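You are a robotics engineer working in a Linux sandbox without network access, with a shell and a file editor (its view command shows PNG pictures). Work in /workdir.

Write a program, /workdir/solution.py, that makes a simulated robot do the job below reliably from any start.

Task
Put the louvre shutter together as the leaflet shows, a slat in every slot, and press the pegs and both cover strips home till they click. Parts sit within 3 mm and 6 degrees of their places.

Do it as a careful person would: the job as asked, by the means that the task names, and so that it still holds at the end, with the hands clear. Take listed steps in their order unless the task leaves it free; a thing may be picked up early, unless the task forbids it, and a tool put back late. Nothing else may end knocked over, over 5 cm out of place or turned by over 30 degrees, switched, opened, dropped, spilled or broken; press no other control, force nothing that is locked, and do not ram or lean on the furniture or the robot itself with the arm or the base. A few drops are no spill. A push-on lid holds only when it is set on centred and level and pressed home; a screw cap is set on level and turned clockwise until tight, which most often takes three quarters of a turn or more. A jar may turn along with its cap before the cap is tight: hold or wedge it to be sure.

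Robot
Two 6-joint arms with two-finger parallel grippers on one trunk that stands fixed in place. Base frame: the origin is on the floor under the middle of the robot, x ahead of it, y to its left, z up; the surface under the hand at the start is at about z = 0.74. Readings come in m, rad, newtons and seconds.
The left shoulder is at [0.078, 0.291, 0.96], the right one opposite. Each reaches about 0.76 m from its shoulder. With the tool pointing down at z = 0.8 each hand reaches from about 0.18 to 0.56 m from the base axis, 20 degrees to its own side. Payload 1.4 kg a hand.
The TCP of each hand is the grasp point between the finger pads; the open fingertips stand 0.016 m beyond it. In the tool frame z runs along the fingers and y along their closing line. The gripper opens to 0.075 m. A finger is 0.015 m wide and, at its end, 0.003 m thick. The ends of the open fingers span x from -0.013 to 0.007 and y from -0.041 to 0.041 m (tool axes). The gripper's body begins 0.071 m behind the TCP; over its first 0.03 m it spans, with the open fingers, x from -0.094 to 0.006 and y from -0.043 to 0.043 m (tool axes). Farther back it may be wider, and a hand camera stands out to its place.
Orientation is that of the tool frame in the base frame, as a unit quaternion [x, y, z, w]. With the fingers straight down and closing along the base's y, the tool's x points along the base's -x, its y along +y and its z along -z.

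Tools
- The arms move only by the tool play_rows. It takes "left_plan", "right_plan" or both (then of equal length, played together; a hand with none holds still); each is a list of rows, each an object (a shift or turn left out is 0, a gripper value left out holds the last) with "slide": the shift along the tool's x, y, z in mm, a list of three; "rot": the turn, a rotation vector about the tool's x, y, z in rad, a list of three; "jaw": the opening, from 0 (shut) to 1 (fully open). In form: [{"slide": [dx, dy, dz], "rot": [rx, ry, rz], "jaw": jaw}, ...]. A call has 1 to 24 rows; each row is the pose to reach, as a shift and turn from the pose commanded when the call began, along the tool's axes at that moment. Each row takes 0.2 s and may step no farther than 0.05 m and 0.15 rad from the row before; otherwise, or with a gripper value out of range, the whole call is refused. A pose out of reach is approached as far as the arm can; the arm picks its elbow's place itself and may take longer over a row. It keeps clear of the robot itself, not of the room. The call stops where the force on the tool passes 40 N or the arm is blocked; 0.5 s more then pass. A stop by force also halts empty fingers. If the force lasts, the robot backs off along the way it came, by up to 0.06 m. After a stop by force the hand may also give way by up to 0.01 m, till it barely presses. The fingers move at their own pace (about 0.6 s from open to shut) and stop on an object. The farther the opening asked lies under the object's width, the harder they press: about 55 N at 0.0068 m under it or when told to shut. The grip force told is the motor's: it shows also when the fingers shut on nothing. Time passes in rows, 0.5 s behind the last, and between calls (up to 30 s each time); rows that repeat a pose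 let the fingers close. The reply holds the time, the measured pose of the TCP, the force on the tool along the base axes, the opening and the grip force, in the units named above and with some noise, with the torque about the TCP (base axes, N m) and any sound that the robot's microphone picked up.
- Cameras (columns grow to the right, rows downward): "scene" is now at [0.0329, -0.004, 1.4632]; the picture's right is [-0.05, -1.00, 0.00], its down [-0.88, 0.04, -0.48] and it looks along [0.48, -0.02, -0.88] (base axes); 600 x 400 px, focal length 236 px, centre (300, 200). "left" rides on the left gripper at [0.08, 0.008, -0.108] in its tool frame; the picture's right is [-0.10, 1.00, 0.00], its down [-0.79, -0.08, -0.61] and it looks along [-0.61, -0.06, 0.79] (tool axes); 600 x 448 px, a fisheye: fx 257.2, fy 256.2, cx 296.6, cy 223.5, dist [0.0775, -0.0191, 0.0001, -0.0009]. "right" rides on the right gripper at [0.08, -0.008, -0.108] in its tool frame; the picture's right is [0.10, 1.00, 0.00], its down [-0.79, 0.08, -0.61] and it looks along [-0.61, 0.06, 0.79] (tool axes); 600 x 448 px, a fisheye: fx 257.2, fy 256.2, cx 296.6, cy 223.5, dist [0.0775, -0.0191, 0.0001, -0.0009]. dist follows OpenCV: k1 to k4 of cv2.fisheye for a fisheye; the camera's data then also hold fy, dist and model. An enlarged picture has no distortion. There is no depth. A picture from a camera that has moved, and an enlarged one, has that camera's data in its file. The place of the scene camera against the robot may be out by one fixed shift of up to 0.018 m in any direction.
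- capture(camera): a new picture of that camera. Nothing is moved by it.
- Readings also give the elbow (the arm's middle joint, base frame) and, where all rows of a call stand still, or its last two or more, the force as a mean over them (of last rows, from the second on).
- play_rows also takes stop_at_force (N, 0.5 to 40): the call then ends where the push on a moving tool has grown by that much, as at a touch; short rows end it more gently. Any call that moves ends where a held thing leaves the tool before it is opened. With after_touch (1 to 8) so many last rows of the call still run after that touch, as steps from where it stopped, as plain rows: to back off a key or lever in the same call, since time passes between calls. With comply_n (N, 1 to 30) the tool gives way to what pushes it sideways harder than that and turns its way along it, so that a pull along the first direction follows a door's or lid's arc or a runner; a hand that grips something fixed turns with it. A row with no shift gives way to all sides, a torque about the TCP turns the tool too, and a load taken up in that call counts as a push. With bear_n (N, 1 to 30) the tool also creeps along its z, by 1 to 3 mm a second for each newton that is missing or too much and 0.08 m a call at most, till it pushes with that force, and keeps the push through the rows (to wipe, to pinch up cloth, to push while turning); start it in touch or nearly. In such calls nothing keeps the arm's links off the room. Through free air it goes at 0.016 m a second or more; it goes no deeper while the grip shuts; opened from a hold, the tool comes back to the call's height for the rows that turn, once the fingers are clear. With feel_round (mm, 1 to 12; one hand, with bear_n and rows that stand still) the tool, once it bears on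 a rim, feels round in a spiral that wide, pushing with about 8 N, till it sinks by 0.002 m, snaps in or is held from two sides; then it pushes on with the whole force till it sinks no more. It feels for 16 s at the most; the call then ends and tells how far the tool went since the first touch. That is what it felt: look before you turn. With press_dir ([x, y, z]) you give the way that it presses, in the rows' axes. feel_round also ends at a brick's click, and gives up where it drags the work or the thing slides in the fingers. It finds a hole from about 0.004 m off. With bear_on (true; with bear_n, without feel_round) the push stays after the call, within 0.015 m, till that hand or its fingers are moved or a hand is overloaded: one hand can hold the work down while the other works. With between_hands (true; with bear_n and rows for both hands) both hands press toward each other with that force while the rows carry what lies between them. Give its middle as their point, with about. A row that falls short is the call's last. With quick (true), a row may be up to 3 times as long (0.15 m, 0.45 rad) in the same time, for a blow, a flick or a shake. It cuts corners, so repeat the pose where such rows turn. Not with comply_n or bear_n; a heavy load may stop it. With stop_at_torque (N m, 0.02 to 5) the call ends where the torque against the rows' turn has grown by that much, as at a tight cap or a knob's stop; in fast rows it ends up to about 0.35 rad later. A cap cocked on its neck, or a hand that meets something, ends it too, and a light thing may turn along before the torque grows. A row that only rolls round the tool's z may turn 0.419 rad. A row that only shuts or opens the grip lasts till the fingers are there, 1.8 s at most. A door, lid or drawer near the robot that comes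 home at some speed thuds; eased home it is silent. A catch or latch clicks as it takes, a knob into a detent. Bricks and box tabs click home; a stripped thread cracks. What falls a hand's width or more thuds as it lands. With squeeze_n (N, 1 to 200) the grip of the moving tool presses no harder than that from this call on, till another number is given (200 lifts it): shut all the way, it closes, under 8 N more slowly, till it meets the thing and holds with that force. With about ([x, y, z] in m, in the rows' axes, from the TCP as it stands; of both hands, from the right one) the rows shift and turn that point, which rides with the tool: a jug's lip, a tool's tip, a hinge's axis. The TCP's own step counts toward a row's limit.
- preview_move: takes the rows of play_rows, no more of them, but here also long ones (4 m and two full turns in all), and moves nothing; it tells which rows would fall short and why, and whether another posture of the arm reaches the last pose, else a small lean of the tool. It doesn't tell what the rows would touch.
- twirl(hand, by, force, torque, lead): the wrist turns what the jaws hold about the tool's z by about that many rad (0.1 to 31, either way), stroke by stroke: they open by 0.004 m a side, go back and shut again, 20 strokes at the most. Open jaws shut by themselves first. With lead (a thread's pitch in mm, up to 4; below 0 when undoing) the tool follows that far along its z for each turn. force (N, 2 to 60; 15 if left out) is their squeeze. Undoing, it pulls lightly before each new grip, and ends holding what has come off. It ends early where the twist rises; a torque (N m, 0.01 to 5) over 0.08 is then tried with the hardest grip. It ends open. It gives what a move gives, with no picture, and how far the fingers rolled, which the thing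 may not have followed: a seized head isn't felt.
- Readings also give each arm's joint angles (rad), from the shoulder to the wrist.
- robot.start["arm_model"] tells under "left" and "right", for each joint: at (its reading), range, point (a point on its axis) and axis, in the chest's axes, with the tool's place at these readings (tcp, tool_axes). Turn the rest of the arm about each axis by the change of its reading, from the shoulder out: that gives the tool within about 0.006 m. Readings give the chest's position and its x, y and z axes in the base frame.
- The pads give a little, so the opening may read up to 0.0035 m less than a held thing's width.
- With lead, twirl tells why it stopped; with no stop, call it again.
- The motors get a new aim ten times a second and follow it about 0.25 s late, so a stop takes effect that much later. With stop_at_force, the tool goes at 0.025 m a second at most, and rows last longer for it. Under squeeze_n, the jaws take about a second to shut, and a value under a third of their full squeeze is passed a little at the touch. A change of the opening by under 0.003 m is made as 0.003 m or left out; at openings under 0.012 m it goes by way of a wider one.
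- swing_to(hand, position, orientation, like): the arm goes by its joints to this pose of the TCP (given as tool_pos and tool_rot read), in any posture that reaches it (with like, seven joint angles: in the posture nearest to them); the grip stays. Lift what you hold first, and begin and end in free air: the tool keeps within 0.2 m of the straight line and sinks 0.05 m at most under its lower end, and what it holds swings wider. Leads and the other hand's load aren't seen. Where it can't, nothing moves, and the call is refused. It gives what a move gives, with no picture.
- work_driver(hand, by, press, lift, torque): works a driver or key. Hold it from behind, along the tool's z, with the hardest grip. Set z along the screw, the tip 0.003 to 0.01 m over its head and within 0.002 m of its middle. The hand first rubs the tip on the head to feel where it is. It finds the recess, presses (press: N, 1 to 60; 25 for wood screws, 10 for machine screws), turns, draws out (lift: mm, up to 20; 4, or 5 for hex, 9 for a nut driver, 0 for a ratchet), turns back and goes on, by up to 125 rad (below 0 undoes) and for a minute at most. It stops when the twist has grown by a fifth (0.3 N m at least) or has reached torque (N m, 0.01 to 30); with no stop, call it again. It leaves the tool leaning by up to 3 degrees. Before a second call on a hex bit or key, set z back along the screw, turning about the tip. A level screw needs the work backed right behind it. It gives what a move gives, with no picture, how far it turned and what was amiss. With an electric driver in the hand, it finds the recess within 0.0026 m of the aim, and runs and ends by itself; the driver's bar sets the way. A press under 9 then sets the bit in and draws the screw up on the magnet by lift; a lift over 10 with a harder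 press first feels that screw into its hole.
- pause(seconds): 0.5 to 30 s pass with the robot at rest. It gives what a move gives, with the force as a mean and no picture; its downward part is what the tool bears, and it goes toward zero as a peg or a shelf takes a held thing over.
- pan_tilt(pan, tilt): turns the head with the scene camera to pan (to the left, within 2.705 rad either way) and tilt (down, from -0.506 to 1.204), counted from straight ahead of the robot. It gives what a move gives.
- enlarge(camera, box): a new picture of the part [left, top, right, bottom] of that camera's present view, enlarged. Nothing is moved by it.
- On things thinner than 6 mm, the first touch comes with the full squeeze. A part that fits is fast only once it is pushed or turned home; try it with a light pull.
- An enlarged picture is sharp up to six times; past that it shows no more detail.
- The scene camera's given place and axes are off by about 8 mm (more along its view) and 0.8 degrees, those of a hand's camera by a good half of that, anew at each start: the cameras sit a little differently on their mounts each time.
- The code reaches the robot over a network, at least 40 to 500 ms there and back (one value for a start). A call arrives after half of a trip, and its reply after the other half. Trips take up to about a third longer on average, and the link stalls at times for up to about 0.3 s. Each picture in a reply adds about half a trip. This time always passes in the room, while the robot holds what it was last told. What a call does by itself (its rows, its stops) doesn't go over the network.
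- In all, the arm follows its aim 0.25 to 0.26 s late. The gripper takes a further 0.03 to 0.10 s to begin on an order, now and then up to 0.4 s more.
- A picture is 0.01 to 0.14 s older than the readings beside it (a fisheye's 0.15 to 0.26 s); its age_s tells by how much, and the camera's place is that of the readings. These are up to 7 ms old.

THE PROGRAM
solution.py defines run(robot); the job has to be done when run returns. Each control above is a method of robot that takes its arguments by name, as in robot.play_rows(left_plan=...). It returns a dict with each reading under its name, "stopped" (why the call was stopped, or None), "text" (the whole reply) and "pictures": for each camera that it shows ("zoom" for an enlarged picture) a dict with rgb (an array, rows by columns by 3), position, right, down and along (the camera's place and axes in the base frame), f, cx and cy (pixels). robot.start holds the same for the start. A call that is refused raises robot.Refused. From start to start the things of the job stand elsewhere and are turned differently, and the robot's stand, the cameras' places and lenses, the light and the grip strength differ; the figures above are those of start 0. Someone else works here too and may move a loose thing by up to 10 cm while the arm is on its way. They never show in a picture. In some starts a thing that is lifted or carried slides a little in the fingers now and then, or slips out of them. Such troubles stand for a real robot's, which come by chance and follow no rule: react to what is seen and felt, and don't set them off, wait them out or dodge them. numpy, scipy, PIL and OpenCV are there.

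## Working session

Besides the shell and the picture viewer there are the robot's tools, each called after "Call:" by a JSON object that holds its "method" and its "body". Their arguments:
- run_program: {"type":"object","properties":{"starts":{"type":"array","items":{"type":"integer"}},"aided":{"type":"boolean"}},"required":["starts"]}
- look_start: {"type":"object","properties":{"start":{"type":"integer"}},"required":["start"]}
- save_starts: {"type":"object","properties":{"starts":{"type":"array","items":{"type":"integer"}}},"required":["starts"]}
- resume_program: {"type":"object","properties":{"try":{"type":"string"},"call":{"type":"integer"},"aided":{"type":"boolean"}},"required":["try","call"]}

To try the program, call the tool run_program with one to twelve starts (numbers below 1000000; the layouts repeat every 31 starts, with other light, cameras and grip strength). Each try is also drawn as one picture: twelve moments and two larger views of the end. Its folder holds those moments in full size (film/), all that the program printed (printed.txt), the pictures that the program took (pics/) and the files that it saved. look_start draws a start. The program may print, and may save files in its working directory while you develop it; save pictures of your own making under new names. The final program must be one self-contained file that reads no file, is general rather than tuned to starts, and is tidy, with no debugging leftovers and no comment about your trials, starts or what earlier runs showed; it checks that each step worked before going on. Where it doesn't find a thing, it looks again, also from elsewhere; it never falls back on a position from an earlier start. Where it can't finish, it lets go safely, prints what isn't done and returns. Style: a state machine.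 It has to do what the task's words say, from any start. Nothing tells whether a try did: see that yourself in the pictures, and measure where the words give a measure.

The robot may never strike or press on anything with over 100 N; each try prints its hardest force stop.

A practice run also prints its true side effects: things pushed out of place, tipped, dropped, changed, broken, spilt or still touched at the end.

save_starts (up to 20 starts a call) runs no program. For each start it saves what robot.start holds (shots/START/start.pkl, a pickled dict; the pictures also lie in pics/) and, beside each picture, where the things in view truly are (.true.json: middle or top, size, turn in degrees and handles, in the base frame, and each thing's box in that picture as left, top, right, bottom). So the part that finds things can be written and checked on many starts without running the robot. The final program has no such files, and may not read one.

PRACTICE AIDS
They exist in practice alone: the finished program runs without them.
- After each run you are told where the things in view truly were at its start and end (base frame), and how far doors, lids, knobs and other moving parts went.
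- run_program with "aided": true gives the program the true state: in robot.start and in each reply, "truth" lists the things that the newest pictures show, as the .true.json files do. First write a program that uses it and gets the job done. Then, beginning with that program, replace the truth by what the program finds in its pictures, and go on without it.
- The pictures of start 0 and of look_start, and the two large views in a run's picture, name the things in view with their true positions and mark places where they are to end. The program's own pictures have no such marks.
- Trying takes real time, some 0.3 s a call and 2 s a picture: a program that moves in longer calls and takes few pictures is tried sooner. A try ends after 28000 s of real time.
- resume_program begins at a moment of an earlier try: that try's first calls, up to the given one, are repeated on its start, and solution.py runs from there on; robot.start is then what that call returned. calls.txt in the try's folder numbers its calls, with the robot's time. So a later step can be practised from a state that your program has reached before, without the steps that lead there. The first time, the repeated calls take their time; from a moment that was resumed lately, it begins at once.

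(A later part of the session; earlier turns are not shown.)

```bash
cd /workdir && cat src/a_geom.py src/b_parts.py
```

```text
"""Puts the louvre shutter together: frame, pegs, slats and cover strips.

One Gaussian belief holds the errors of both arms and all cameras and the poses of all parts.
Edge fits of the parts' models to pictures keep it up to date, and a state machine (Job) works
through the leaflet's steps, looking before and after each of them.
"""
import collections
import itertools
import re

import cv2
import numpy as np
from scipy.spatial import ConvexHull
from scipy.spatial.transform import Rotation

MM = 0.001
TABLE = 0.74
EX, EY, EZ = np.eye(3)


class Setback(Exception):
    """A step did not go as planned; the state machine looks again and starts it anew."""


# ---------------------------------------------------------------- poses

def rot(vector):
    return cv2.Rodrigues(np.asarray(vector, float))[0]


def rotvec(T):
    return cv2.Rodrigues(np.ascontiguousarray(T[:3, :3]))[0].ravel()


def pose(R, p=(0, 0, 0)):
    T = np.eye(4)
    T[:3, :3], T[:3, 3] = R, p
    return T


def shift(x=0.0, y=0.0, z=0.0):
    return pose(np.eye(3), (x, y, z))


def turn(x=0.0, y=0.0, z=0.0):
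    return pose(rot((x, y, z)))


def flat(x, y, z, yaw):
    return pose(rot((0, 0, yaw)), (x, y, z))


def yaw_of(T):
    return np.arctan2(T[1, 0] - T[0, 1], T[0, 0] + T[1, 1])


QUARTER_TURNS = np.array([pose(R.round()) for R in Rotation.create_group('O').as_matrix()])


def squared(T):
    """The pose at T's place whose axes lie along those of the parent, as near to T's own as may be."""
    return shift(*T[:3, 3]) @ QUARTER_TURNS[(QUARTER_TURNS * T).sum((1, 2)).argmax()]


def inv(T):
    return pose(T[:3, :3].T, -T[:3, :3].T @ T[:3, 3])


def apply(T, points):
    return np.asarray(points, float) @ T[:3, :3].T + T[:3, 3]


def from_twist(d):
    return pose(rot(d[3:]), d[:3])


def twist(A, B):
    """The shift and turn from pose A to pose B, in A's axes."""
    D = inv(A) @ B
    return np.r_[D[:3, 3], rotvec(D)]


def apart(poses, T):
    """How far some poses are from another one; a radian counts as 0.14 m."""
    return norm(((poses - T) * (0.1, 0.1, 0.1, 1)).reshape(-1, 16))


def between(A, B, share):
    return A @ from_twist(share * twist(A, B))


def adjoint(T):
    R, p = T[:3, :3], T[:3, 3]
    A = np.zeros((6, 6))
    A[:3, :3] = A[3:, 3:] = R
    A[:3, 3:] = np.array([[0, -p[2], p[1]], [p[2], 0, -p[0]], [-p[1], p[0], 0]]) @ R
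    return A


def norm(v):
    return np.linalg.norm(v, axis=-1)


def unit(v):
    return v / (norm(v)[..., None] + 1e-12)


def wrap(angle):
    return (angle + np.pi) % (2 * np.pi) - np.pi


# ---------------------------------------------------------------- arm kinematics

SIDE = {'left': 1, 'right': -1}
DOWN = pose(np.diag([-1.0, 1.0, -1.0]))
JOINT_MIN = np.array([-2.583, -1.536, 0.035, -1.536, 0.035, -2.059])
JOINT_MAX = np.array([3.019, 2.059, 3.054, 1.536, 3.107, 2.059])
STIFFNESS = np.array([80.0, 80.0, 80.0, 10.0, 10.0, 10.0])
UPPER_ARM, FOREARM, FOREARM_BEND = 0.264, np.hypot(0.245, 0.06), np.arctan2(0.06, 0.245)
WRIST, TOOL_LENGTH, TOOL_OFFSET = 0.074, 0.1663, 0.044
LINK_MASSES = ((1, 1.4, (0, 0, 0.13)), (2, 1.0, (0.12, 0, 0.05)), (3, 0.45, (0, 0, -0.04)),
               (4, 0.4, (0, 0, -0.01)), (6, 0.7, (-0.04, 0, -0.1)))


def arm_base(side):
    return np.array([0.06, 0.3 * side, 0.96])


def chain(side, q):
    """The poses of the six links and of the tool."""
    steps = (pose(rot((0, 0, -side * q[0])), arm_base(side)),
             pose(rot((0, q[1], 0)), (0.02, 0, 0)),
             pose(rot((0, q[2] - np.pi / 2, 0)), (0, 0, UPPER_ARM)),
             pose(rot((0, q[3] - np.pi / 2, 0)), (0.245, 0, 0.06)),
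             pose(rot((side * (q[4] - np.pi / 2), 0, 0)), (0, 0, -WRIST)),
             turn(z=side * q[5]),
             shift(-TOOL_OFFSET, 0, -TOOL_LENGTH) @ DOWN)
    return list(itertools.accumulate(steps, np.matmul))


def forward(side, q):
    return chain(side, q)[-1]


def joint_twists(side, links, point=(0, 0, 0)):
    """6 x 6: the speed of `point` and the turn of the tool for each joint."""
    local = (-side * EZ, EY, EY, EY, side * EX, side * EZ)
    axes = np.array([T[:3, :3] @ a for T, a in zip(links, local)])
    arms = np.asarray(point) - np.array([T[:3, 3] for T in links[:6]])
    return np.c_[np.cross(axes, arms), axes].T


def gravity_torques(side, links):
    torques = np.zeros(6)
    for link, mass, centre in LINK_MASSES:
        lift = joint_twists(side, links, apply(links[link], centre))[2]
        torques[:link + 1] -= 9.81 * mass * lift[:link + 1]
    return torques


def inverse(side, T):
    """Joint angles for tool poses (..., 4, 4); NaN where the arm is too short."""
    x, z = T[..., :3, 0], T[..., :3, 2]
    w = T[..., :3, 3] - TOOL_OFFSET * x - TOOL_LENGTH * z - arm_base(side)
    azimuth = np.arctan2(w[..., 1], w[..., 0])
    c, s = np.cos(azimuth), np.sin(azimuth)
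    roll = np.arcsin(np.clip(c * z[..., 1] - s * z[..., 0], -1, 1))
    pitch = np.arctan2(-(c * z[..., 0] + s * z[..., 1]), -z[..., 2])
    r = np.hypot(w[..., 0], w[..., 1]) - 0.02 + WRIST * np.sin(pitch)
    h = w[..., 2] + WRIST * np.cos(pitch)
    cosine = (r * r + h * h - UPPER_ARM ** 2 - FOREARM ** 2) / (2 * UPPER_ARM * FOREARM)
    bend = np.arccos(np.where(np.abs(cosine) <= 1, cosine, np.nan))
    q1 = np.arctan2(r, h) - np.arctan2(FOREARM * np.sin(bend), UPPER_ARM + FOREARM * np.cos(bend))
    q2 = bend + FOREARM_BEND
    out, across = -(c * x[..., 0] + s * x[..., 1]), s * x[..., 0] - c * x[..., 1]
    ahead = np.cos(pitch) * out + np.sin(pitch) * x[..., 2]
    up = np.sin(pitch) * out - np.cos(pitch) * x[..., 2]
    spin = np.arctan2(np.cos(roll) * across + np.sin(roll) * up, ahead)
    return np.stack([-side * azimuth, q1, q2, pitch + np.pi - q1 - q2,
                     np.pi / 2 + side * roll, side * spin], -1)


def leeway(q):
    """How far joint angles are from their limits and from a stretched elbow; below 0 if out of reach."""
    room = np.minimum(q - JOINT_MIN, JOINT_MAX - q).min(-1)
    return np.nan_to_num(np.minimum(room, (q[..., 2] - FOREARM_BEND) / 3), nan=-1.0)


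# ---------------------------------------------------------------- models of the parts

SLOT_X = -87.57 * MM + 25 * MM * np.arange(9)
SLOT_SLANT = np.radians(40)
RAIL_X, STILE_Y, PEG_Y, PIN_X, PIN_Y = 137 * MM, 78 * MM, 74 * MM, 85 * MM, 73 * MM
OPENING, FINGERTIP = 75 * MM, 16 * MM
LIGHT_ON_DARK, PALE_ON_DARK, DARK_ON_LIGHT = (1.0, -0.5, 0.0), (0.6, 0.1, 0.0), (0.0, -1.0, 0.0)


def corners(low, high):
    return np.array(list(itertools.product(*zip(low, high))), float)


def block(half, chamfer=0.0, centre=(0, 0, 0)):
    """The corners of a box, with all its edges chamfered."""
    half = np.asarray(half, float)
    sizes = [half - chamfer * (1 - axis) for axis in np.eye(3)] if chamfer else [half]
    return np.vstack([corners(-size, size) for size in sizes]) + centre


def rod(rings, centre=(0, 0, 0), sides=16):
    """The corners of an upright round rod, from (radius, height) pairs."""
    angles = np.arange(sides) * 2 * np.pi / sides
    return np.array([(r * np.cos(a), r * np.sin(a), z) for r, z in rings for a in angles]) + centre


class Shape:
    """Convex pieces that hide things, and points on the edges that a camera sees.

    An edge point has a place, a tangent, a direction into its face, that face's normal and the
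    normal of the face beyond the edge.
    """

    def __init__(self, half, colour=LIGHT_ON_DARK, step=3 * MM):
        self.half, self.colour, self.step = np.asarray(half, float), np.float32(colour), step
        self.pieces, self.vertices, self.edges = [], np.zeros((0, 3)), np.zeros((0, 5, 3))

    def rim(self):
        """Points round the middle of the shape's box."""
        along = np.linspace(-self.half[0], self.half[0], 2 + int(self.half[0] / (14 * MM)))
        return np.array([(x, y, 0) for x in along for y in (-self.half[1], self.half[1])])

    def hull(self):
        """Points along the long edges of the shape's box."""
        return np.vstack([self.rim() + side * self.half[2] * EZ for side in (-1, 1)])

    def add_edge(self, a, b, face, beyond):
        a, b = np.asarray(a, float), np.asarray(b, float)
        length, tangent = norm(b - a), unit(b - a)
        inward = np.cross(face, tangent)
        inward *= -np.sign(inward @ beyond)
        count, margin = max(3, round(length / self.step)), min(MM, length / 8)
        places = margin + (np.arange(count) + 0.5) / count * (length - 2 * margin)
        rows = [(a + s * tangent, tangent, inward, face, beyond) for s in places]
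        self.edges = np.concatenate([self.edges, rows])

    def add_piece(self, points, edges=True, shortest=2.5 * MM):
        hull = ConvexHull(points)
        self.pieces.append(np.unique(hull.equations.round(7) + 0.0, axis=0))
        self.vertices = np.vstack([self.vertices, points[hull.vertices]])
        for i, neighbours in enumerate(hull.neighbors if edges else ()):
            for k, j in enumerate(neighbours):
                a, b = points[np.delete(hull.simplices[i], k)]
                face, beyond = hull.equations[i, :3], hull.equations[j, :3]
                if face @ beyond < 0.999 and norm(b - a) > shortest:
                    self.add_edge(a, b, face, beyond)
        return self

    def add_hole(self, centre, radius):
        out = rod([(1, 0)], sides=12)
        rows = [(centre + radius * u, np.cross(EZ, u), u, EZ, -u) for u in out]
        self.edges = np.concatenate([self.edges, rows])

    def drop_edges(self, unwanted):
        self.edges = self.edges[~unwanted(*(self.edges[:, 0].T / MM))]


def moved_edges(T, edges):
    return edges @ T[:3, :3].T + np.outer((1, 0, 0, 0, 0), T[:3, 3])


def stile_shape(side):
    """The slots face -side along y and run down toward -x."""
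    shape = Shape(np.array([155, 18, 16]) * MM)
    shape.add_piece(block(shape.half))
    shape.drop_edges(lambda x, y, z: (z > 15.9) & (y * side < -17.9)
                     & (np.abs(x[:, None] - SLOT_X / MM).min(1) < 5.4))
    top, mouth, back, width = 16 * MM, -18 * MM * side, -10 * MM * side, 4.4 * MM
    for x in SLOT_X:
        shape.add_edge((x - width, back, top), (x + width, back, top), EZ, -side * EY)
        for s in (-1, 1):
            shape.add_edge((x + s * width, mouth, top), (x + s * width, back, top), EZ, -s * EX)
    for s in (-1, 1):
        shape.add_hole((s * RAIL_X, (PEG_Y - STILE_Y) * side, top), 4.2 * MM)
        shape.add_hole((s * PIN_X, (PIN_Y - STILE_Y) * side, top), 3.25 * MM)
    return shape


def rail_shape():
    """Its length lies along x."""
    shape = Shape(np.array([86, 18, 16]) * MM)
    shape.add_piece(block(np.array([60, 18, 16]) * MM))
    for s in (-1, 1):
        tenon = np.vstack([block(np.array([12, 12, 5]) * MM, centre=(s * 72 * MM, 0, 0)),
                           block(np.array([13, 10, 3]) * MM, centre=(s * 73 * MM, 0, 0))])
        shape.add_piece(tenon, shortest=4 * MM)
        shape.add_hole((s * PEG_Y, 0, 5 * MM), 4.3 * MM)
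    shape.drop_edges(lambda x, y, z: (np.abs(np.abs(x) - 60) < 0.1) & (np.abs(y) < 12.1) & (np.abs(z) < 5.1))
    return shape


def slat_shape():
    """Its length lies along x and its thickness along y."""
    shape = Shape(np.array([67, 3, 16]) * MM, PALE_ON_DARK)
    return shape.add_piece(block(shape.half, 1.5 * MM), shortest=1.5 * MM)


def peg_shape():
    shape = Shape(np.array([4, 4, 20.5]) * MM, DARK_ON_LIGHT, MM)
    rings = np.array([(2.5, -20.5), (4, -16.5), (4, 20.5)]) * MM
    return shape.add_piece(rod(rings), shortest=MM)


def strip_shape():
    """Only its ends show how it lies lengthwise, so they get more edge points."""
    half, colour = np.array([117, 13, 5]) * MM, (1.0, -0.7, 0.0)
    shape, fine = (Shape(half, colour, step * MM).add_piece(block(half, 0.9 * MM)) for step in (3, 1.2))
    sides, ends = np.abs(shape.edges[:, 1, 0]) > 0.5, np.abs(fine.edges[:, 1, 0]) < 0.5
    shape.edges = np.vstack([shape.edges[sides], fine.edges[ends]])
    return shape


def stand_shape(half, solid=False):
    shape = Shape(np.array(half) * MM, (1.0, -1.0, 0.0))
    return shape.add_piece(block(shape.half)) if solid else shape


FINGER_FRONT = 6 * MM
FINGER_LEVELS = np.array([(16, -4.9, 1.7), (12, -9.2, 2.4), (0, -19.4, 4.5), (-11.5, -26.4, 6.6),
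                          (-20, -32, 9.9), (-40, -44, 18.5), (-66, -58, 24)]) * MM  # z, rear x, thickness


def finger_shape(side):
    """Its pad lies in the plane y = 0 and faces -side; the other axes are the tool's."""
    shape = Shape(np.zeros(3))
    for levels in (FINGER_LEVELS[:4], FINGER_LEVELS[3:]):
        shape.add_piece(np.array([(x, side * y, z) for z, rear, thick in levels
                                  for x in (FINGER_FRONT, rear) for y in (0, thick)]), edges=False)
    return shape


def open_jaws_shape():
    """The outline of the fully open fingers, as their own camera sees it."""
    shape = Shape(np.zeros(3), DARK_ON_LIGHT, 0.7 * MM)
    for s in (-1, 1):
        pad = s * OPENING / 2
        outer = [(FINGER_FRONT, pad + s * thick, z) for z, _, thick in FINGER_LEVELS[:6]]
        rear = [(x, pad, z) for z, x, _ in FINGER_LEVELS[:5]]
        shape.add_edge((FINGER_FRONT, pad, FINGERTIP), rear[0], -s * EY, EZ)
        for line, face, beyond in ((outer, EX, s * EY), (rear, -s * EY, -EX)):
            for a, b in zip(line, line[1:]):
                shape.add_edge(a, b, face, beyond)
    return shape


def palm_shape():
    shape = Shape(np.zeros(3))
    shape.add_piece(corners((-0.094, -0.05, -0.11), (0.01, 0.05, -0.064)), edges=False)
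    shape.add_piece(corners((0.0, -0.022, -0.14), (0.11, 0.022, -0.1)), edges=False)
    return shape.add_piece(corners((-0.085, -0.04, -0.2), (0.0, 0.04, -0.11)), edges=False)


def link_shapes():
    """Rough boxes round the upper arm, the forearm and the wrist, by the number of their link."""
    boxes = {1: ((-0.04, -0.05, -0.04), (0.04, 0.05, 0.3)), 2: ((-0.04, -0.05, -0.04), (0.28, 0.05, 0.1)),
             3: ((-0.04, -0.05, -0.11), (0.08, 0.05, 0.04))}
    return {link: Shape(np.zeros(3)).add_piece(corners(*box), edges=False) for link, box in boxes.items()}


def hand_spheres():
    """Spheres round a hand, with a margin: centre, radius, and the side of the finger that carries it."""
    fingers = [(x, s * thick, z, 1.5 * MM, s) for z, rear, thick in FINGER_LEVELS[[0, 2, 4, 5]]
               for x in np.linspace(rear, FINGER_FRONT, 3) for s in (-1, 1)]
    palm = [(x, y, -0.088, 0.027, 0) for x in (-0.077, -0.011) for y in (-0.028, 0.028)]
    rest = [(0.085, 0, -0.118, 0.028, 0), (0.04, 0, -0.125, 0.02, 0),
            (-0.044, 0, -0.115, 0.05, 0), (-0.044, 0, -0.175, 0.055, 0)]
    return np.array(fingers + palm + rest)


def box_distance(points, T, half):
    d = np.abs((points - T[:3, 3]) @ T[:3, :3]) - half
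    return norm(np.maximum(d, 0)) + np.minimum(d.max(-1), 0)


# ---------------------------------------------------------------- ways to hold the parts

HALF_TURN = turn(z=np.pi)
SPHERES = hand_spheres()
Grasp = collections.namedtuple('Grasp', 'turn taken held opening roll')


class Grasps:
    """Tool poses on a part: as the fingers close (`taken`) and once the pads have squared it up (`held`).

    `turns` are the part's symmetries. The fingers can follow it into its seat up to `short` from home.
    """

    def __init__(self, shape, rows, turns, short=0.0):
        body = SPHERES[SPHERES[:, 4] == 0]
        rows = [row for row in rows
                if (box_distance(apply(row[0], body[:, :3]), np.eye(4), shape.half) > body[:, 3]).all()]
        self.taken, self.held, self.opening, self.roll, self.cost = map(np.array, zip(*rows))
        self.turns, self.short = np.array(turns), short

    def pick(self, costs):
        """The cheapest grasp by costs (turns, grasps)."""
        t, k = np.unravel_index(costs.argmin(), costs.shape)
        return Grasp(self.turns[t], self.turns[t] @ self.taken[k], self.held[k], self.opening[k], self.roll[k])


def tip_grasp(x, z, pitch, roll=0.0):
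    """The tool pose whose lowest fingertip corner lies at (x, z) on a part."""
    corner = 0.5 * MM + 3 * MM * np.clip(-2 * pitch, -1, 1)
    return (shift(x, 0, z + 4 * MM * abs(np.sin(pitch))) @ turn(x=roll) @ DOWN @ turn(y=pitch)
            @ shift(-corner, 0, -FINGERTIP))


def bar_grasps(shape, places, symmetric):
    rows = []
    for x, pitch, roll, flip in itertools.product(np.array(places) * MM, (0, -0.25, 0.25, -0.5, -0.7),
                                                  (0, -0.2, 0.2, -0.38, 0.38), (0,) if symmetric else (0, np.pi)):
        lean = turn(z=flip) @ shift(z=(8 + 19 * abs(roll)) * MM) @ DOWN @ turn(y=pitch)
        rows.append((shift(x) @ turn(x=roll) @ lean, shift(x) @ lean, (48 + 20 * abs(roll)) * MM, roll,
                     70 * x * x + 1.5 * pitch * pitch + 4 * abs(roll)))
    return Grasps(shape, rows, [np.eye(4), HALF_TURN][:1 + symmetric])


def slat_grasps(shape, astray=False):
    """A slat is held by its faces; one that has fallen flat has to be taken by its edges."""
    rows = [(tip_grasp(0, 5 * MM, pitch, roll), tip_grasp(0, 5 * MM, pitch), 20 * MM, roll,
             2 * abs(pitch) + 3 * abs(roll)) for pitch in (0, -0.2, 0.2, -0.4) for roll in (0, -0.1, 0.1)]
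    if not astray:
        return Grasps(shape, rows, [np.eye(4), HALF_TURN])
    rows += [(turn(x=np.pi / 2) @ tip_grasp(x * MM, -1.2 * MM, pitch),) * 2
             + (42 * MM, 0, 1 + abs(pitch) + abs(x) / 50) for x in (0, -25, 25) for pitch in (0, -0.25, 0.25, -0.5)]
    return Grasps(shape, rows, [np.eye(4), HALF_TURN, turn(x=np.pi), turn(y=np.pi)], 25 * MM)


def peg_grasps(shape, astray=False):
    """A peg is held by its head; on one that has fallen over, the fingers lean toward its tip unless it is only moved."""
    tools = {pitch: tip_grasp(0, 12.5 * MM, pitch) for pitch in (0, -0.2, -0.35, -0.5, -0.62)}
    rows = [(T, T, 20 * MM, 0, 3 * pitch * pitch) for pitch, T in tools.items()]
    for pitch in (-0.95, -0.85, -0.72, -0.6, 0.5, 0.6, -0.25, 0.25, -0.01, 0.01) if astray else ():
        T = turn(y=-np.sign(pitch) * np.pi / 2) @ tip_grasp(np.clip(24 * pitch, -12, 12) * MM, -3.2 * MM, pitch)
        rows.append((T, T, 20 * MM, 0, 1))
    return Grasps(shape, rows, [turn(z=yaw) for yaw in np.arange(18) * np.pi / 9], 8 * MM * astray)


def strip_grasps(shape, astray=False):
    """A strip is best held where one of its ends lies just below the camera; a fallen one leaves less room."""
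    costs = {-60: 0, -45: 0.1, -80: 0.5, -30: 0.6, 0: 2.5, 30: 3, 60: 3.5}
    rows = [(tip_grasp(x * MM, z * MM, pitch),) * 2 + (opening * MM, 0, cost + 2 * pitch * pitch + (z > 0))
            for z, opening in ((-2.5, 38), (0.5, 32))[:1 + astray]
            for x, cost in costs.items() for pitch in (0, -0.2, 0.2, -0.35, -0.5, -0.62)]
    return Grasps(shape, rows, [np.eye(4), HALF_TURN])
```

```bash
cd /workdir && cat src/c_vision.py src/d_search.py
```

```text
# ---------------------------------------------------------------- the belief

class Belief:
    """A joint Gaussian over the errors of all its members (arms, cameras, parts)."""

    def __init__(self):
        self.cov, self.members = np.zeros((0, 0)), []

    def enrol(self, member, sigma):
        member.at = slice(len(self.cov), len(self.cov) + len(sigma))
        self.cov = np.pad(self.cov, (0, len(sigma)))
        self.members.append(member)
        self.widen(member.at, sigma)

    def widen(self, at, sigma, keep=1.0):
        """Keeps a share of what is known of some errors and adds new doubt to them."""
        keep = np.broadcast_to(keep, len(sigma))
        self.cov[at] *= keep[:, None]
        self.cov[:, at] *= keep
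        self.cov[at, at] += np.diag(np.square(sigma))

    def loosen(self, moves):
        """Allows for bodies having moved together, each by a shift and turn in its parent's axes."""
        mode = np.zeros(len(self.cov))
        for body, move in moves.items():
            mode[body.at] = (np.reshape(move, (2, 3)) @ body.T[:3, :3]).ravel()
        self.cov += np.outer(mode, mode)

    def update(self, H, residual):
        """A Kalman update with measurements of unit variance."""
        gain = np.linalg.solve(H @ self.cov @ H.T + np.eye(len(H)), H @ self.cov).T
        error = gain @ residual
        self.cov = self.cov - gain @ H @ self.cov
        self.cov = (self.cov + self.cov.T) / 2
        for member in self.members:
            member.correct(error[member.at])


class Body:
    """Something rigid, with an uncertain pose on its parent (None: the room)."""

    def __init__(self, belief, T, sigma, parent=None, shape=None, name=''):
        self.belief, self.T, self.parent, self.shape, self.name = belief, T.copy(), parent, shape, name
        belief.enrol(self, sigma)

    def world(self):
        return self.T if self.parent is None else self.parent.world() @ self.T

    def jacobian(self):
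        J = np.zeros((6, len(self.belief.cov))) if self.parent is None else self.parent.jacobian()
        J[:, self.at] += adjoint(self.world())
        return J

    def correct(self, error):
        self.T = self.T @ from_twist(error)

    def put(self, parent, T, sigma):
        self.parent, self.T = parent, T.copy()
        self.belief.widen(self.at, sigma, 0.0)

    def doubt(self, sigma, pivot=np.eye(4)):
        """Allows for its having moved along and about the axes of a pose on it."""
        self.belief.cov[self.at, self.at] += adjoint(pivot) * np.square(sigma) @ adjoint(pivot).T


def on_plane(distance, angle):
    """The doubt about something that lies flat."""
    return np.array([distance, distance, 0.1 * MM, 0.001, 0.001, angle])


SHOVED = on_plane(3 * MM, 0.02)


class ArmModel:
    """Where a tool truly is, given the joint readings.

    The errors are the arm's seat, joint offsets, sag under gravity and slack that changes as it moves.
    """
    SEAT, OFFSET, SAG, SLACK = (slice(6 * i, 6 * i + 6) for i in range(4))
    SLACK_SIGMA = np.array([1.3, 1.0, 1.0, 2.5, 2.2, 2.5]) * MM

    def __init__(self, belief, side, q):
        self.belief, self.side, self.q = belief, side, q
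        belief.enrol(self, np.zeros(24))
        self.forget()

    def forget(self):
        """Goes back to what is known of any arm of its kind."""
        self.error = np.zeros(24)
        self.error[self.SAG] = np.array([0, 0.7, 1.5, 3.5, 0.5, 0]) * MM
        sigma = np.r_[15, 15, 10, 12, 12, 15, 15, 15, 20, 35, 25, 25, 0, 0.6, 1, 3, 3, 0] * MM
        self.belief.widen(self.at, np.r_[sigma, self.SLACK_SIGMA], 0.0)
        self.read(self.q)

    def read(self, q):
        keep = np.exp(-np.abs(q - self.q) / np.array([0.04, 0.2, 0.2, 0.15, 0.1, 0.1]))
        self.error[self.SLACK] *= keep
        self.belief.widen(slice(self.at.stop - 6, self.at.stop), self.SLACK_SIGMA * np.sqrt(1 - keep ** 2), keep)
        self.q, self.load = q, gravity_torques(self.side, chain(self.side, q))
        self.correct(0.0)

    def seat(self):
        return shift(*arm_base(self.side)) @ from_twist(self.error[self.SEAT]) @ shift(*-arm_base(self.side))

    def bias(self, load):
        return self.error[self.OFFSET] + self.error[self.SAG] * load + self.error[self.SLACK]

    def correct(self, error):
        self.error += error
        self.links = self.seat() @ np.array(chain(self.side, self.q + self.bias(self.load)))

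    def world(self):
        return self.links[-1]

    def jacobian(self):
        J, joints = np.zeros((6, len(self.belief.cov))), joint_twists(self.side, self.links)
        J[:, self.at] = np.c_[adjoint(shift(*arm_base(self.side))), joints, joints * self.load, joints]
        return J

    def pose_at(self, q):
        return self.seat() @ forward(self.side, q + self.bias(self.load))

    def rough_joints(self, T):
        """The readings that go with true tool poses (..., 4, 4), with the sag as it is now."""
        return inverse(self.side, inv(self.seat()) @ T) - self.bias(self.load)

    def joints_for(self, T):
        q = inverse(self.side, inv(self.seat()) @ T)
        if np.isnan(q).any():
            raise Setback('a pose is out of reach')
        return q - self.bias(gravity_torques(self.side, chain(self.side, q - self.bias(self.load))))


# ---------------------------------------------------------------- pictures

def camera_pose(picture):
    U, _, V = np.linalg.svd(np.c_[picture['right'], picture['down'], picture['along']])
    return pose(U @ V, picture['position'])


def sample(image, pixels):
    pixels = np.asarray(pixels, np.float32)
    return cv2.remap(image, pixels[..., 0], pixels[..., 1], cv2.INTER_LINEAR, borderMode=cv2.BORDER_REPLICATE)


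class View:
    """A picture and the camera that took it. Once it is `past`, the hands are no longer where it shows them.

    A search notes the edges of the `known` parts in it, and what has been seen clearly is `anchored`.
    """

    def __init__(self, picture, camera):
        self.camera, self.rgb, self.known, self.past = camera, np.float32(picture['rgb']), None, False
        self.size, self.anchored = np.array(self.rgb.shape[1::-1]), set()
        self.focal = np.array([picture['f'], picture.get('fy', picture['f'])])
        self.centre = np.array([picture['cx'], picture['cy']]) - 0.5
        self.dist = picture['dist'] if picture.get('model') == 'fisheye' else None
        self.level = max(np.percentile(self.rgb[::4, ::4, 1], 70), 40) / 120

    def lens(self, points):
        """Pixels of points given in the camera's axes."""
        if self.dist is None:
            return self.centre + self.focal * points[..., :2] / np.maximum(points[..., 2:], MM)
        radius = norm(points[..., :2])
        angle = np.arctan2(radius, points[..., 2])
        bent = angle * np.polyval(np.r_[self.dist[::-1], 1], angle ** 2)
        return self.centre + self.focal * points[..., :2] * (bent / np.maximum(radius, 1e-9))[..., None]

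    def project(self, points):
        return self.lens(apply(inv(self.camera.world()), points))

    def shows(self, pixels, margin=4):
        inside = ((pixels > margin) & (pixels < self.size - 1 - margin)).all(-1)
        return inside if self.dist is None else inside & (norm(pixels - self.centre) < 1.08 * self.focal[0])

    def channel(self, colour, blur):
        return cv2.GaussianBlur(self.rgb @ colour / np.float32(self.level), (0, 0), blur)


def first_hit(eye, rays, shape, T, grow=0.0):
    """How far rays go till they enter a shape; infinite where they miss it."""
    eye, rays = apply(inv(T), eye), rays @ T[:3, :3]
    nearest = np.full(len(rays), np.inf)
    for planes in shape.pieces:
        slope = rays @ planes[:, :3].T
        reach = (grow - planes[:, 3] - planes[:, :3] @ eye) / np.where(np.abs(slope) < 1e-9, 1e-9, slope)
        enter = np.where(slope <= -1e-9, reach, -np.inf).max(1)
        leave = np.where(slope > -1e-9, reach, np.inf).min(1)
        nearest = np.where((enter < leave) & (enter > 0), np.minimum(nearest, enter), nearest)
    return nearest


class Fit:
    """The pose of a body that lays its edges on those of a picture."""
    FLOOR = np.array([0.15, 0.15, 0.15, 1.5, 1.5, 1.5]) * MM
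    CONTRAST = 6.0

    def __init__(self, view, body, others):
        self.view, self.body = view, body
        self.start = inv(view.camera.world()) @ body.world()
        self.H = adjoint(inv(body.world())) @ (body.jacobian() - view.camera.jacobian())
        self.cov = self.H @ body.belief.cov @ self.H.T + np.diag(self.FLOOR ** 2) / 100
        self.others = [(shape, inv(body.world()) @ T, grow, alike) for shape, T, grow, alike in others]
        self.image = view.channel(body.shape.colour, 0.6)
        self.offset, self.info, self.score, self.count = np.zeros(6), np.zeros((6, 6)), 0.0, 0
        self.edges = self.visible_edges(self.offset)

    def visible_edges(self, offset):
        """Edges before wood of the same shade are left out; only a strip's shaded end shows dark before a bar."""
        shape, T = self.body.shape, self.start @ from_twist(offset)
        eye, up = inv(T)[:3, 3], self.body.world()[2, :3]
        place, _, _, face, beyond = shape.edges.transpose(1, 0, 2)
        rays = unit(place - eye)
        outline = (rays * beyond).sum(1) > -0.02
        lit = ((face - beyond) @ up > 0.6) & (self.body.name not in ('peg', 'strip'))
        seen = apply(T, place)
        edges = shape.edges[((rays * face).sum(1) < -0.02) & (outline | lit) & (seen[:, 2] > 0)
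                            & self.view.shows(self.view.lens(seen))]
        place, tangent, inward = edges[:, :3].transpose(1, 0, 2)
        rays, distance = unit(place - eye), norm(place - eye)
        outward = unit(np.cross(rays, tangent))
        outward *= -np.sign((outward * inward).sum(1))[:, None]
        past = unit(rays + outward * 2 / self.view.focal[0])
        keep = first_hit(eye, rays, shape, np.eye(4)) > distance - 2 * MM
        own = first_hit(eye, past, shape, np.eye(4)) + 8 * MM
        shaded = (np.abs(edges[:, 3, 0]) > 0.5) & (edges[:, 3, 2] < 0.1) & (self.body.name == 'strip')
        dark = np.zeros(len(edges), bool)
        for other, U, grow, alike in self.others:
            keep &= first_hit(eye, rays, other, U, grow) > distance + grow
            if alike:
                before, shows = first_hit(eye, past, other, U) < own, shaded & (other.half.min() > 10 * MM)
                keep &= shows | ~before
                dark |= shows & before
        edges[dark, 2] *= -1
        return edges[keep]

    def project(self, offset):
        """Pixels of the edge points, their normals toward the face, and their change with the offset."""
        T = self.start @ from_twist(offset)
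        place, tangent, inward = self.edges[:, :3].transpose(1, 0, 2)
        pixels = self.view.lens(apply(T, place))
        G = np.stack([self.view.lens(apply(T, place + 1e-5 * e)) - pixels for e in np.eye(3)], -1) / 1e-5
        normals = unit(np.einsum('nij,nj->ni', G, tangent)) @ [[0, 1], [-1, 0]]
        normals *= np.sign(np.einsum('ni,nij,nj->n', normals, G, inward))[:, None]
        return pixels, normals, np.concatenate([G, np.cross(place[:, None], G)], -1)

    def guesses(self, count=3):
        """Likely offsets, from scoring many draws on ever sharper pictures."""
        pixels, normals, J = (a[::len(self.edges) // 150 + 1] for a in self.project(np.zeros(6)))
        values, vectors = np.linalg.eigh(self.cov)
        root = vectors * np.sqrt(np.maximum(values, 0))
        moves = (J @ root).reshape(-1, 6)
        values, vectors = np.linalg.eigh(moves.T @ moves / len(pixels))
        root, moves, spread = root @ vectors, moves @ vectors, np.sqrt(np.maximum(values, 1e-9))
        if spread.max() < 1.2:
            return [np.zeros(6)]
        random = np.random.default_rng(0)
        best, jitter = np.zeros((1, 6)), np.full(6, 1.4)
        for blur in np.geomspace(max(spread.max() / 5, 1.5), 1.2, 4):
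            image = self.view.channel(self.body.shape.colour, blur)
            slopes = np.dstack(np.gradient(image)[::-1]) * np.float32(blur * 2.5 / 25)
            draws = np.vstack([best, best[np.arange(2500) % len(best)] + random.normal(size=(2500, 6)) * jitter])
            seen = sample(slopes, pixels + (draws @ moves.T).reshape(len(draws), -1, 2))
            merit = np.tanh((seen * normals).sum(-1)).mean(1) - 0.004 * (draws ** 2).sum(1)
            draws, best = draws[np.argsort(-merit)[:600]], []
            while len(draws) and len(best) < 12:
                best.append(draws[0])
                draws = draws[norm((draws - draws[0]) * spread) > 1.5 * blur]
            best, jitter = np.array(best), np.minimum(0.8 * blur / spread, 0.8)
        return list(best[:count] @ root.T)

    def measure(self, pixels, normals, reach):
        """How far along the normals the picture's edges lie, and how strong they are."""
        steps = np.arange(-reach - 1.5, reach + 1.51, 0.5)
        line = pixels[:, None] + steps[:, None] * normals[:, None]
        along = normals[:, None] @ [[0, 1], [-1, 0]]
        profile = sum(sample(self.image, line + k * along) for k in (-1, 0, 1)) / 3
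        slope, steps, rows = profile[:, 4:] - profile[:, :-4], steps[2:-2], np.arange(len(pixels))
        peak = (slope[:, 1:-1] >= slope[:, :-2]) & (slope[:, 1:-1] > slope[:, 2:])
        j = 1 + np.argmax(peak * slope[:, 1:-1] * np.exp(-0.5 * (steps[1:-1] / reach) ** 2), 1)
        a, b, c = slope[rows, j - 1], slope[rows, j], slope[rows, j + 1]
        where = steps[j] + 0.25 * np.clip((a - c) / np.minimum(a - 2 * b + c, -1e-6), -2, 2)
        return where, np.where(peak[rows, j - 1] & (b > self.CONTRAST), b, 0.0)

    def refine(self, offset):
        """Fits the offset, along with how much too fat the picture shows the body."""
        prior, fat = np.linalg.inv(self.cov), 0.0
        self.edges = self.visible_edges(offset)
        if len(self.edges) < 8:
            return 0.0, offset, np.zeros((6, 6)), np.zeros(6), self.edges
        coarse = max(1.0, 0.3 * MM * self.view.focal[0] / norm(self.start[:3, 3]))
        for reach in np.array([4, 3, 2, 2]) * coarse:
            pixels, normals, J = self.project(offset)
            J = np.einsum('ni,nij->nj', normals, J)
            where, strength = self.measure(pixels, normals, reach)
            target = where + J @ offset
            for _ in range(3):
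                miss = target - J @ offset - fat
                weight = np.minimum(strength / 20, 1) / (1 + (2.5 * miss / reach) ** 2) ** 2 * (3 / reach) ** 2
                share = weight / (weight.sum() + 4 / coarse ** 2)
                spare = (J - share @ J).T * weight
                info, pull = spare @ J, spare @ target
                offset = np.linalg.solve(info + prior, pull)
                fat = np.clip(share @ (target - J @ offset), -coarse, coarse)
        agree = (strength > 0) * np.exp(-0.5 * ((target - J @ offset - fat / 2) / (0.8 * coarse)) ** 2)
        return agree.mean() - 0.002 * offset @ prior @ offset, offset, info, pull, self.edges

    def solve(self):
        if len(self.edges) >= 8:
            enough, results = len(self.edges) / 2, [self.refine(guess) for guess in self.guesses()]
            best = max(results, key=lambda result: result[0] * min(len(result[-1]), enough))
            self.score, self.offset, self.info, self.pull, self.edges = best
            self.count = len(self.edges)
        return self

    def accept(self, looseness=1.0):
        """Tells the belief what was seen, allowing for errors that all edge points share.

        From afar, a body's size, and so its distance, and its tilt are seen poorly.
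        """
        eye = inv(self.start)[:3, 3]
        far, shared = max(norm(eye) - 0.3, 0), np.diag((looseness * self.FLOOR) ** 2)
        shared[:3, :3] += np.outer(eye, eye) * (0.003 * far / np.ptp(self.edges[:, 0], axis=0).max()) ** 2
        shared[3:, 3:] += (np.eye(3) - np.outer(unit(eye), unit(eye))) * (0.025 * far) ** 2
        soften = np.linalg.inv(np.eye(6) + self.info @ shared)
        info, pull = soften @ self.info, soften @ self.pull
        values, vectors = np.linalg.eigh((info + info.T) / 2)
        root, vectors = np.sqrt(values[values > 1]), vectors[:, values > 1]
        self.body.belief.update((vectors * root).T @ self.H, vectors.T @ pull / root)


# ---------------------------------------------------------------- finding things on the bench

CELL = 2 * MM
GRID_ORIGIN, GRID_SIZE = np.array([0.1, -0.7]), (420, 650)
GRID = GRID_ORIGIN + CELL * np.dstack(np.meshgrid(*map(np.arange, GRID_SIZE)))
MIDDLE = (np.abs(GRID - (0.5, -0.12)) < (0.13, 0.25)).all(-1)


def top_view(views, z):
    """The pictures laid on the level plane at height z; columns run along x and rows along y."""
    points = np.dstack([GRID, np.full(GRID.shape[:2], z)])
    image, best = np.zeros(points.shape, np.float32), np.zeros(GRID.shape[:2])
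    for view in views:
        pixels = view.project(points)
        merit = np.minimum(pixels, view.size - 1 - pixels).min(-1) * view.focal[0] ** 2
        image[merit > best] = sample(view.rgb, pixels)[merit > best]
        best = np.maximum(best, merit)
    return image / np.float32(views[0].level)


def cells(points):
    """Rows and columns of the grid under points."""
    index = np.clip(np.nan_to_num((points[..., :2] - GRID_ORIGIN) / CELL + 0.5), 0, np.array(GRID_SIZE) - 1).astype(int)
    return index[..., 1], index[..., 0]


def outline(points):
    """The convex outline of points, as a polygon on the grid."""
    return cv2.convexHull(np.int32(np.round((points[:, :2] - GRID_ORIGIN) / CELL)))


def disc(radius):
    size = 2 * round(radius / CELL) + 1
    return cv2.getStructuringElement(cv2.MORPH_ELLIPSE, (size, size))


def woodiness(image):
    """Above 0 for wood, below 0 for the green that covers most of a top view's middle."""
    tint = (image[..., 0] - image[..., 1]) / (image[..., 0] + image[..., 1] + 20)
    return tint - np.percentile(np.append(tint[MIDDLE & image.any(-1)], 0), 30) - 0.055


def bench_colour(views):
    image = top_view(views, TABLE)
    green = MIDDLE & (woodiness(image) < 0) & (image[..., 1] > 1.15 * image[..., 2])
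    return np.median(image[green], 0) * views[0].level if green.any() else np.full(3, 100.0)


def find_bars(image, colour, length, width, count, row=(0,), least=0.4, within=((0, 0), 2.0)):
    """The best places (merit, x, y, yaw) in a top view for a wooden rectangle, or for a row of them side by side."""
    side = int(np.hypot(*GRID_SIZE))
    value, wood = image @ np.float32(colour), np.clip(woodiness(image) * 30, -1, 1)
    layers = np.dstack([cv2.Sobel(value, -1, 1, 0) / 80, cv2.Sobel(value, -1, 0, 1) / 80, wood])
    long, wide = round(length / CELL), max(1, round(width / CELL))
    found = []
    for yaw in np.linspace(0, np.pi, round(0.6 * long) + 10, endpoint=False):
        back = np.c_[rot((0, 0, yaw))[:2, :2], np.zeros(2)]
        back[:, 2] = np.array(GRID_SIZE) / 2 - back[:, :2] @ (side / 2, side / 2)
        turned = cv2.warpAffine(cv2.transform(layers, rot((0, 0, -yaw))), back, (side, side),
                                flags=cv2.INTER_LINEAR | cv2.WARP_INVERSE_MAP)
        along, across, wood = cv2.split(np.clip(turned, -1, 1))
        along, across = cv2.blur(along, (1, wide)), cv2.blur(across, (long, 1))
        merit = 3 * cv2.blur(wood, (long, wide)) - 3
        for sign in (1, -1):
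            merit += np.roll(cv2.dilate(sign * across, np.ones((3, 1))), sign * wide // 2, 0)
            merit += 0.7 * np.roll(cv2.dilate(sign * along, np.ones((1, 5))), sign * long // 2, 1)
        merit = cv2.GaussianBlur(sum(np.roll(merit, -round(y / CELL), 0) for y in row) / len(row) / 3.4, (0, 0), 0.8)
        for v, u in np.argwhere((merit > least) & (merit >= cv2.dilate(merit, np.ones((9, 9))))):
            found.append((merit[v, u], *(GRID_ORIGIN + CELL * (back @ (u, v, 1))), yaw))
    found, best = np.array(sorted(found, reverse=True)).reshape(-1, 4), []
    found = found[norm(found[:, 1:3] - within[0]) < within[1]]
    while len(found) and len(best) < count:
        best.append(found[0])
        local = (found[:, 1:3] - found[0, 1:3]) @ rot((0, 0, found[0, 3]))[:2, :2]
        found = found[(np.abs(local[:, 0]) > length / 2) | (np.abs(local[:, 1]) > max(0.8 * width, 18 * MM))]
    return best


class Bench:
    """A map of the bench without the kit: its free top, and what stands on it or beside it."""
    WALL_GAP = 25 * MM

    def __init__(self, views, known):
        image = cv2.GaussianBlur(top_view(views, TABLE), (0, 0), 0.8)
        green = np.uint8((woodiness(image) < 0) & (image[..., 1] > 1.15 * image[..., 2]))
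        green = cv2.morphologyEx(cv2.morphologyEx(green, cv2.MORPH_CLOSE, disc(4 * MM)), cv2.MORPH_OPEN, disc(4 * MM))
        x, y = GRID[..., 0], GRID[..., 1]
        rows = np.abs(y[:, 0] + 0.05) < 0.3
        self.front = np.percentile(np.where(green, x, 9).min(1)[rows], 30)
        columns = (x[0] > self.front + 0.02) & (x[0] < 0.9)
        self.left_edge = np.percentile(np.where(green, y, -9).max(0)[columns], 75)
        eye, hidden = views[0].camera.world()[:3, 3], np.zeros_like(green)
        for points in known:
            cv2.fillConvexPoly(hidden, outline(eye + (points - eye) * ((TABLE - eye[2]) / (points - eye)[:, 2:])), 1)
        on_top = (x > self.front) & (y < self.left_edge)
        other = np.uint8(on_top & ((green | cv2.dilate(hidden, disc(6 * MM))) == 0))
        other = cv2.morphologyEx(other, cv2.MORPH_OPEN, disc(6 * MM))
        tall = cv2.dilate(cv2.morphologyEx(other, cv2.MORPH_OPEN, disc(0.05)), disc(0.03)) & other
        tall = (tall > 0) & (x > 0.55) | (y > self.left_edge + self.WALL_GAP)
        self.to_low, self.to_tall, self.room = (CELL * cv2.distanceTransform(np.uint8(~taken), cv2.DIST_L2, 5)
                                                for taken in (other > 0, tall, (other > 0) | ~on_top))
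```

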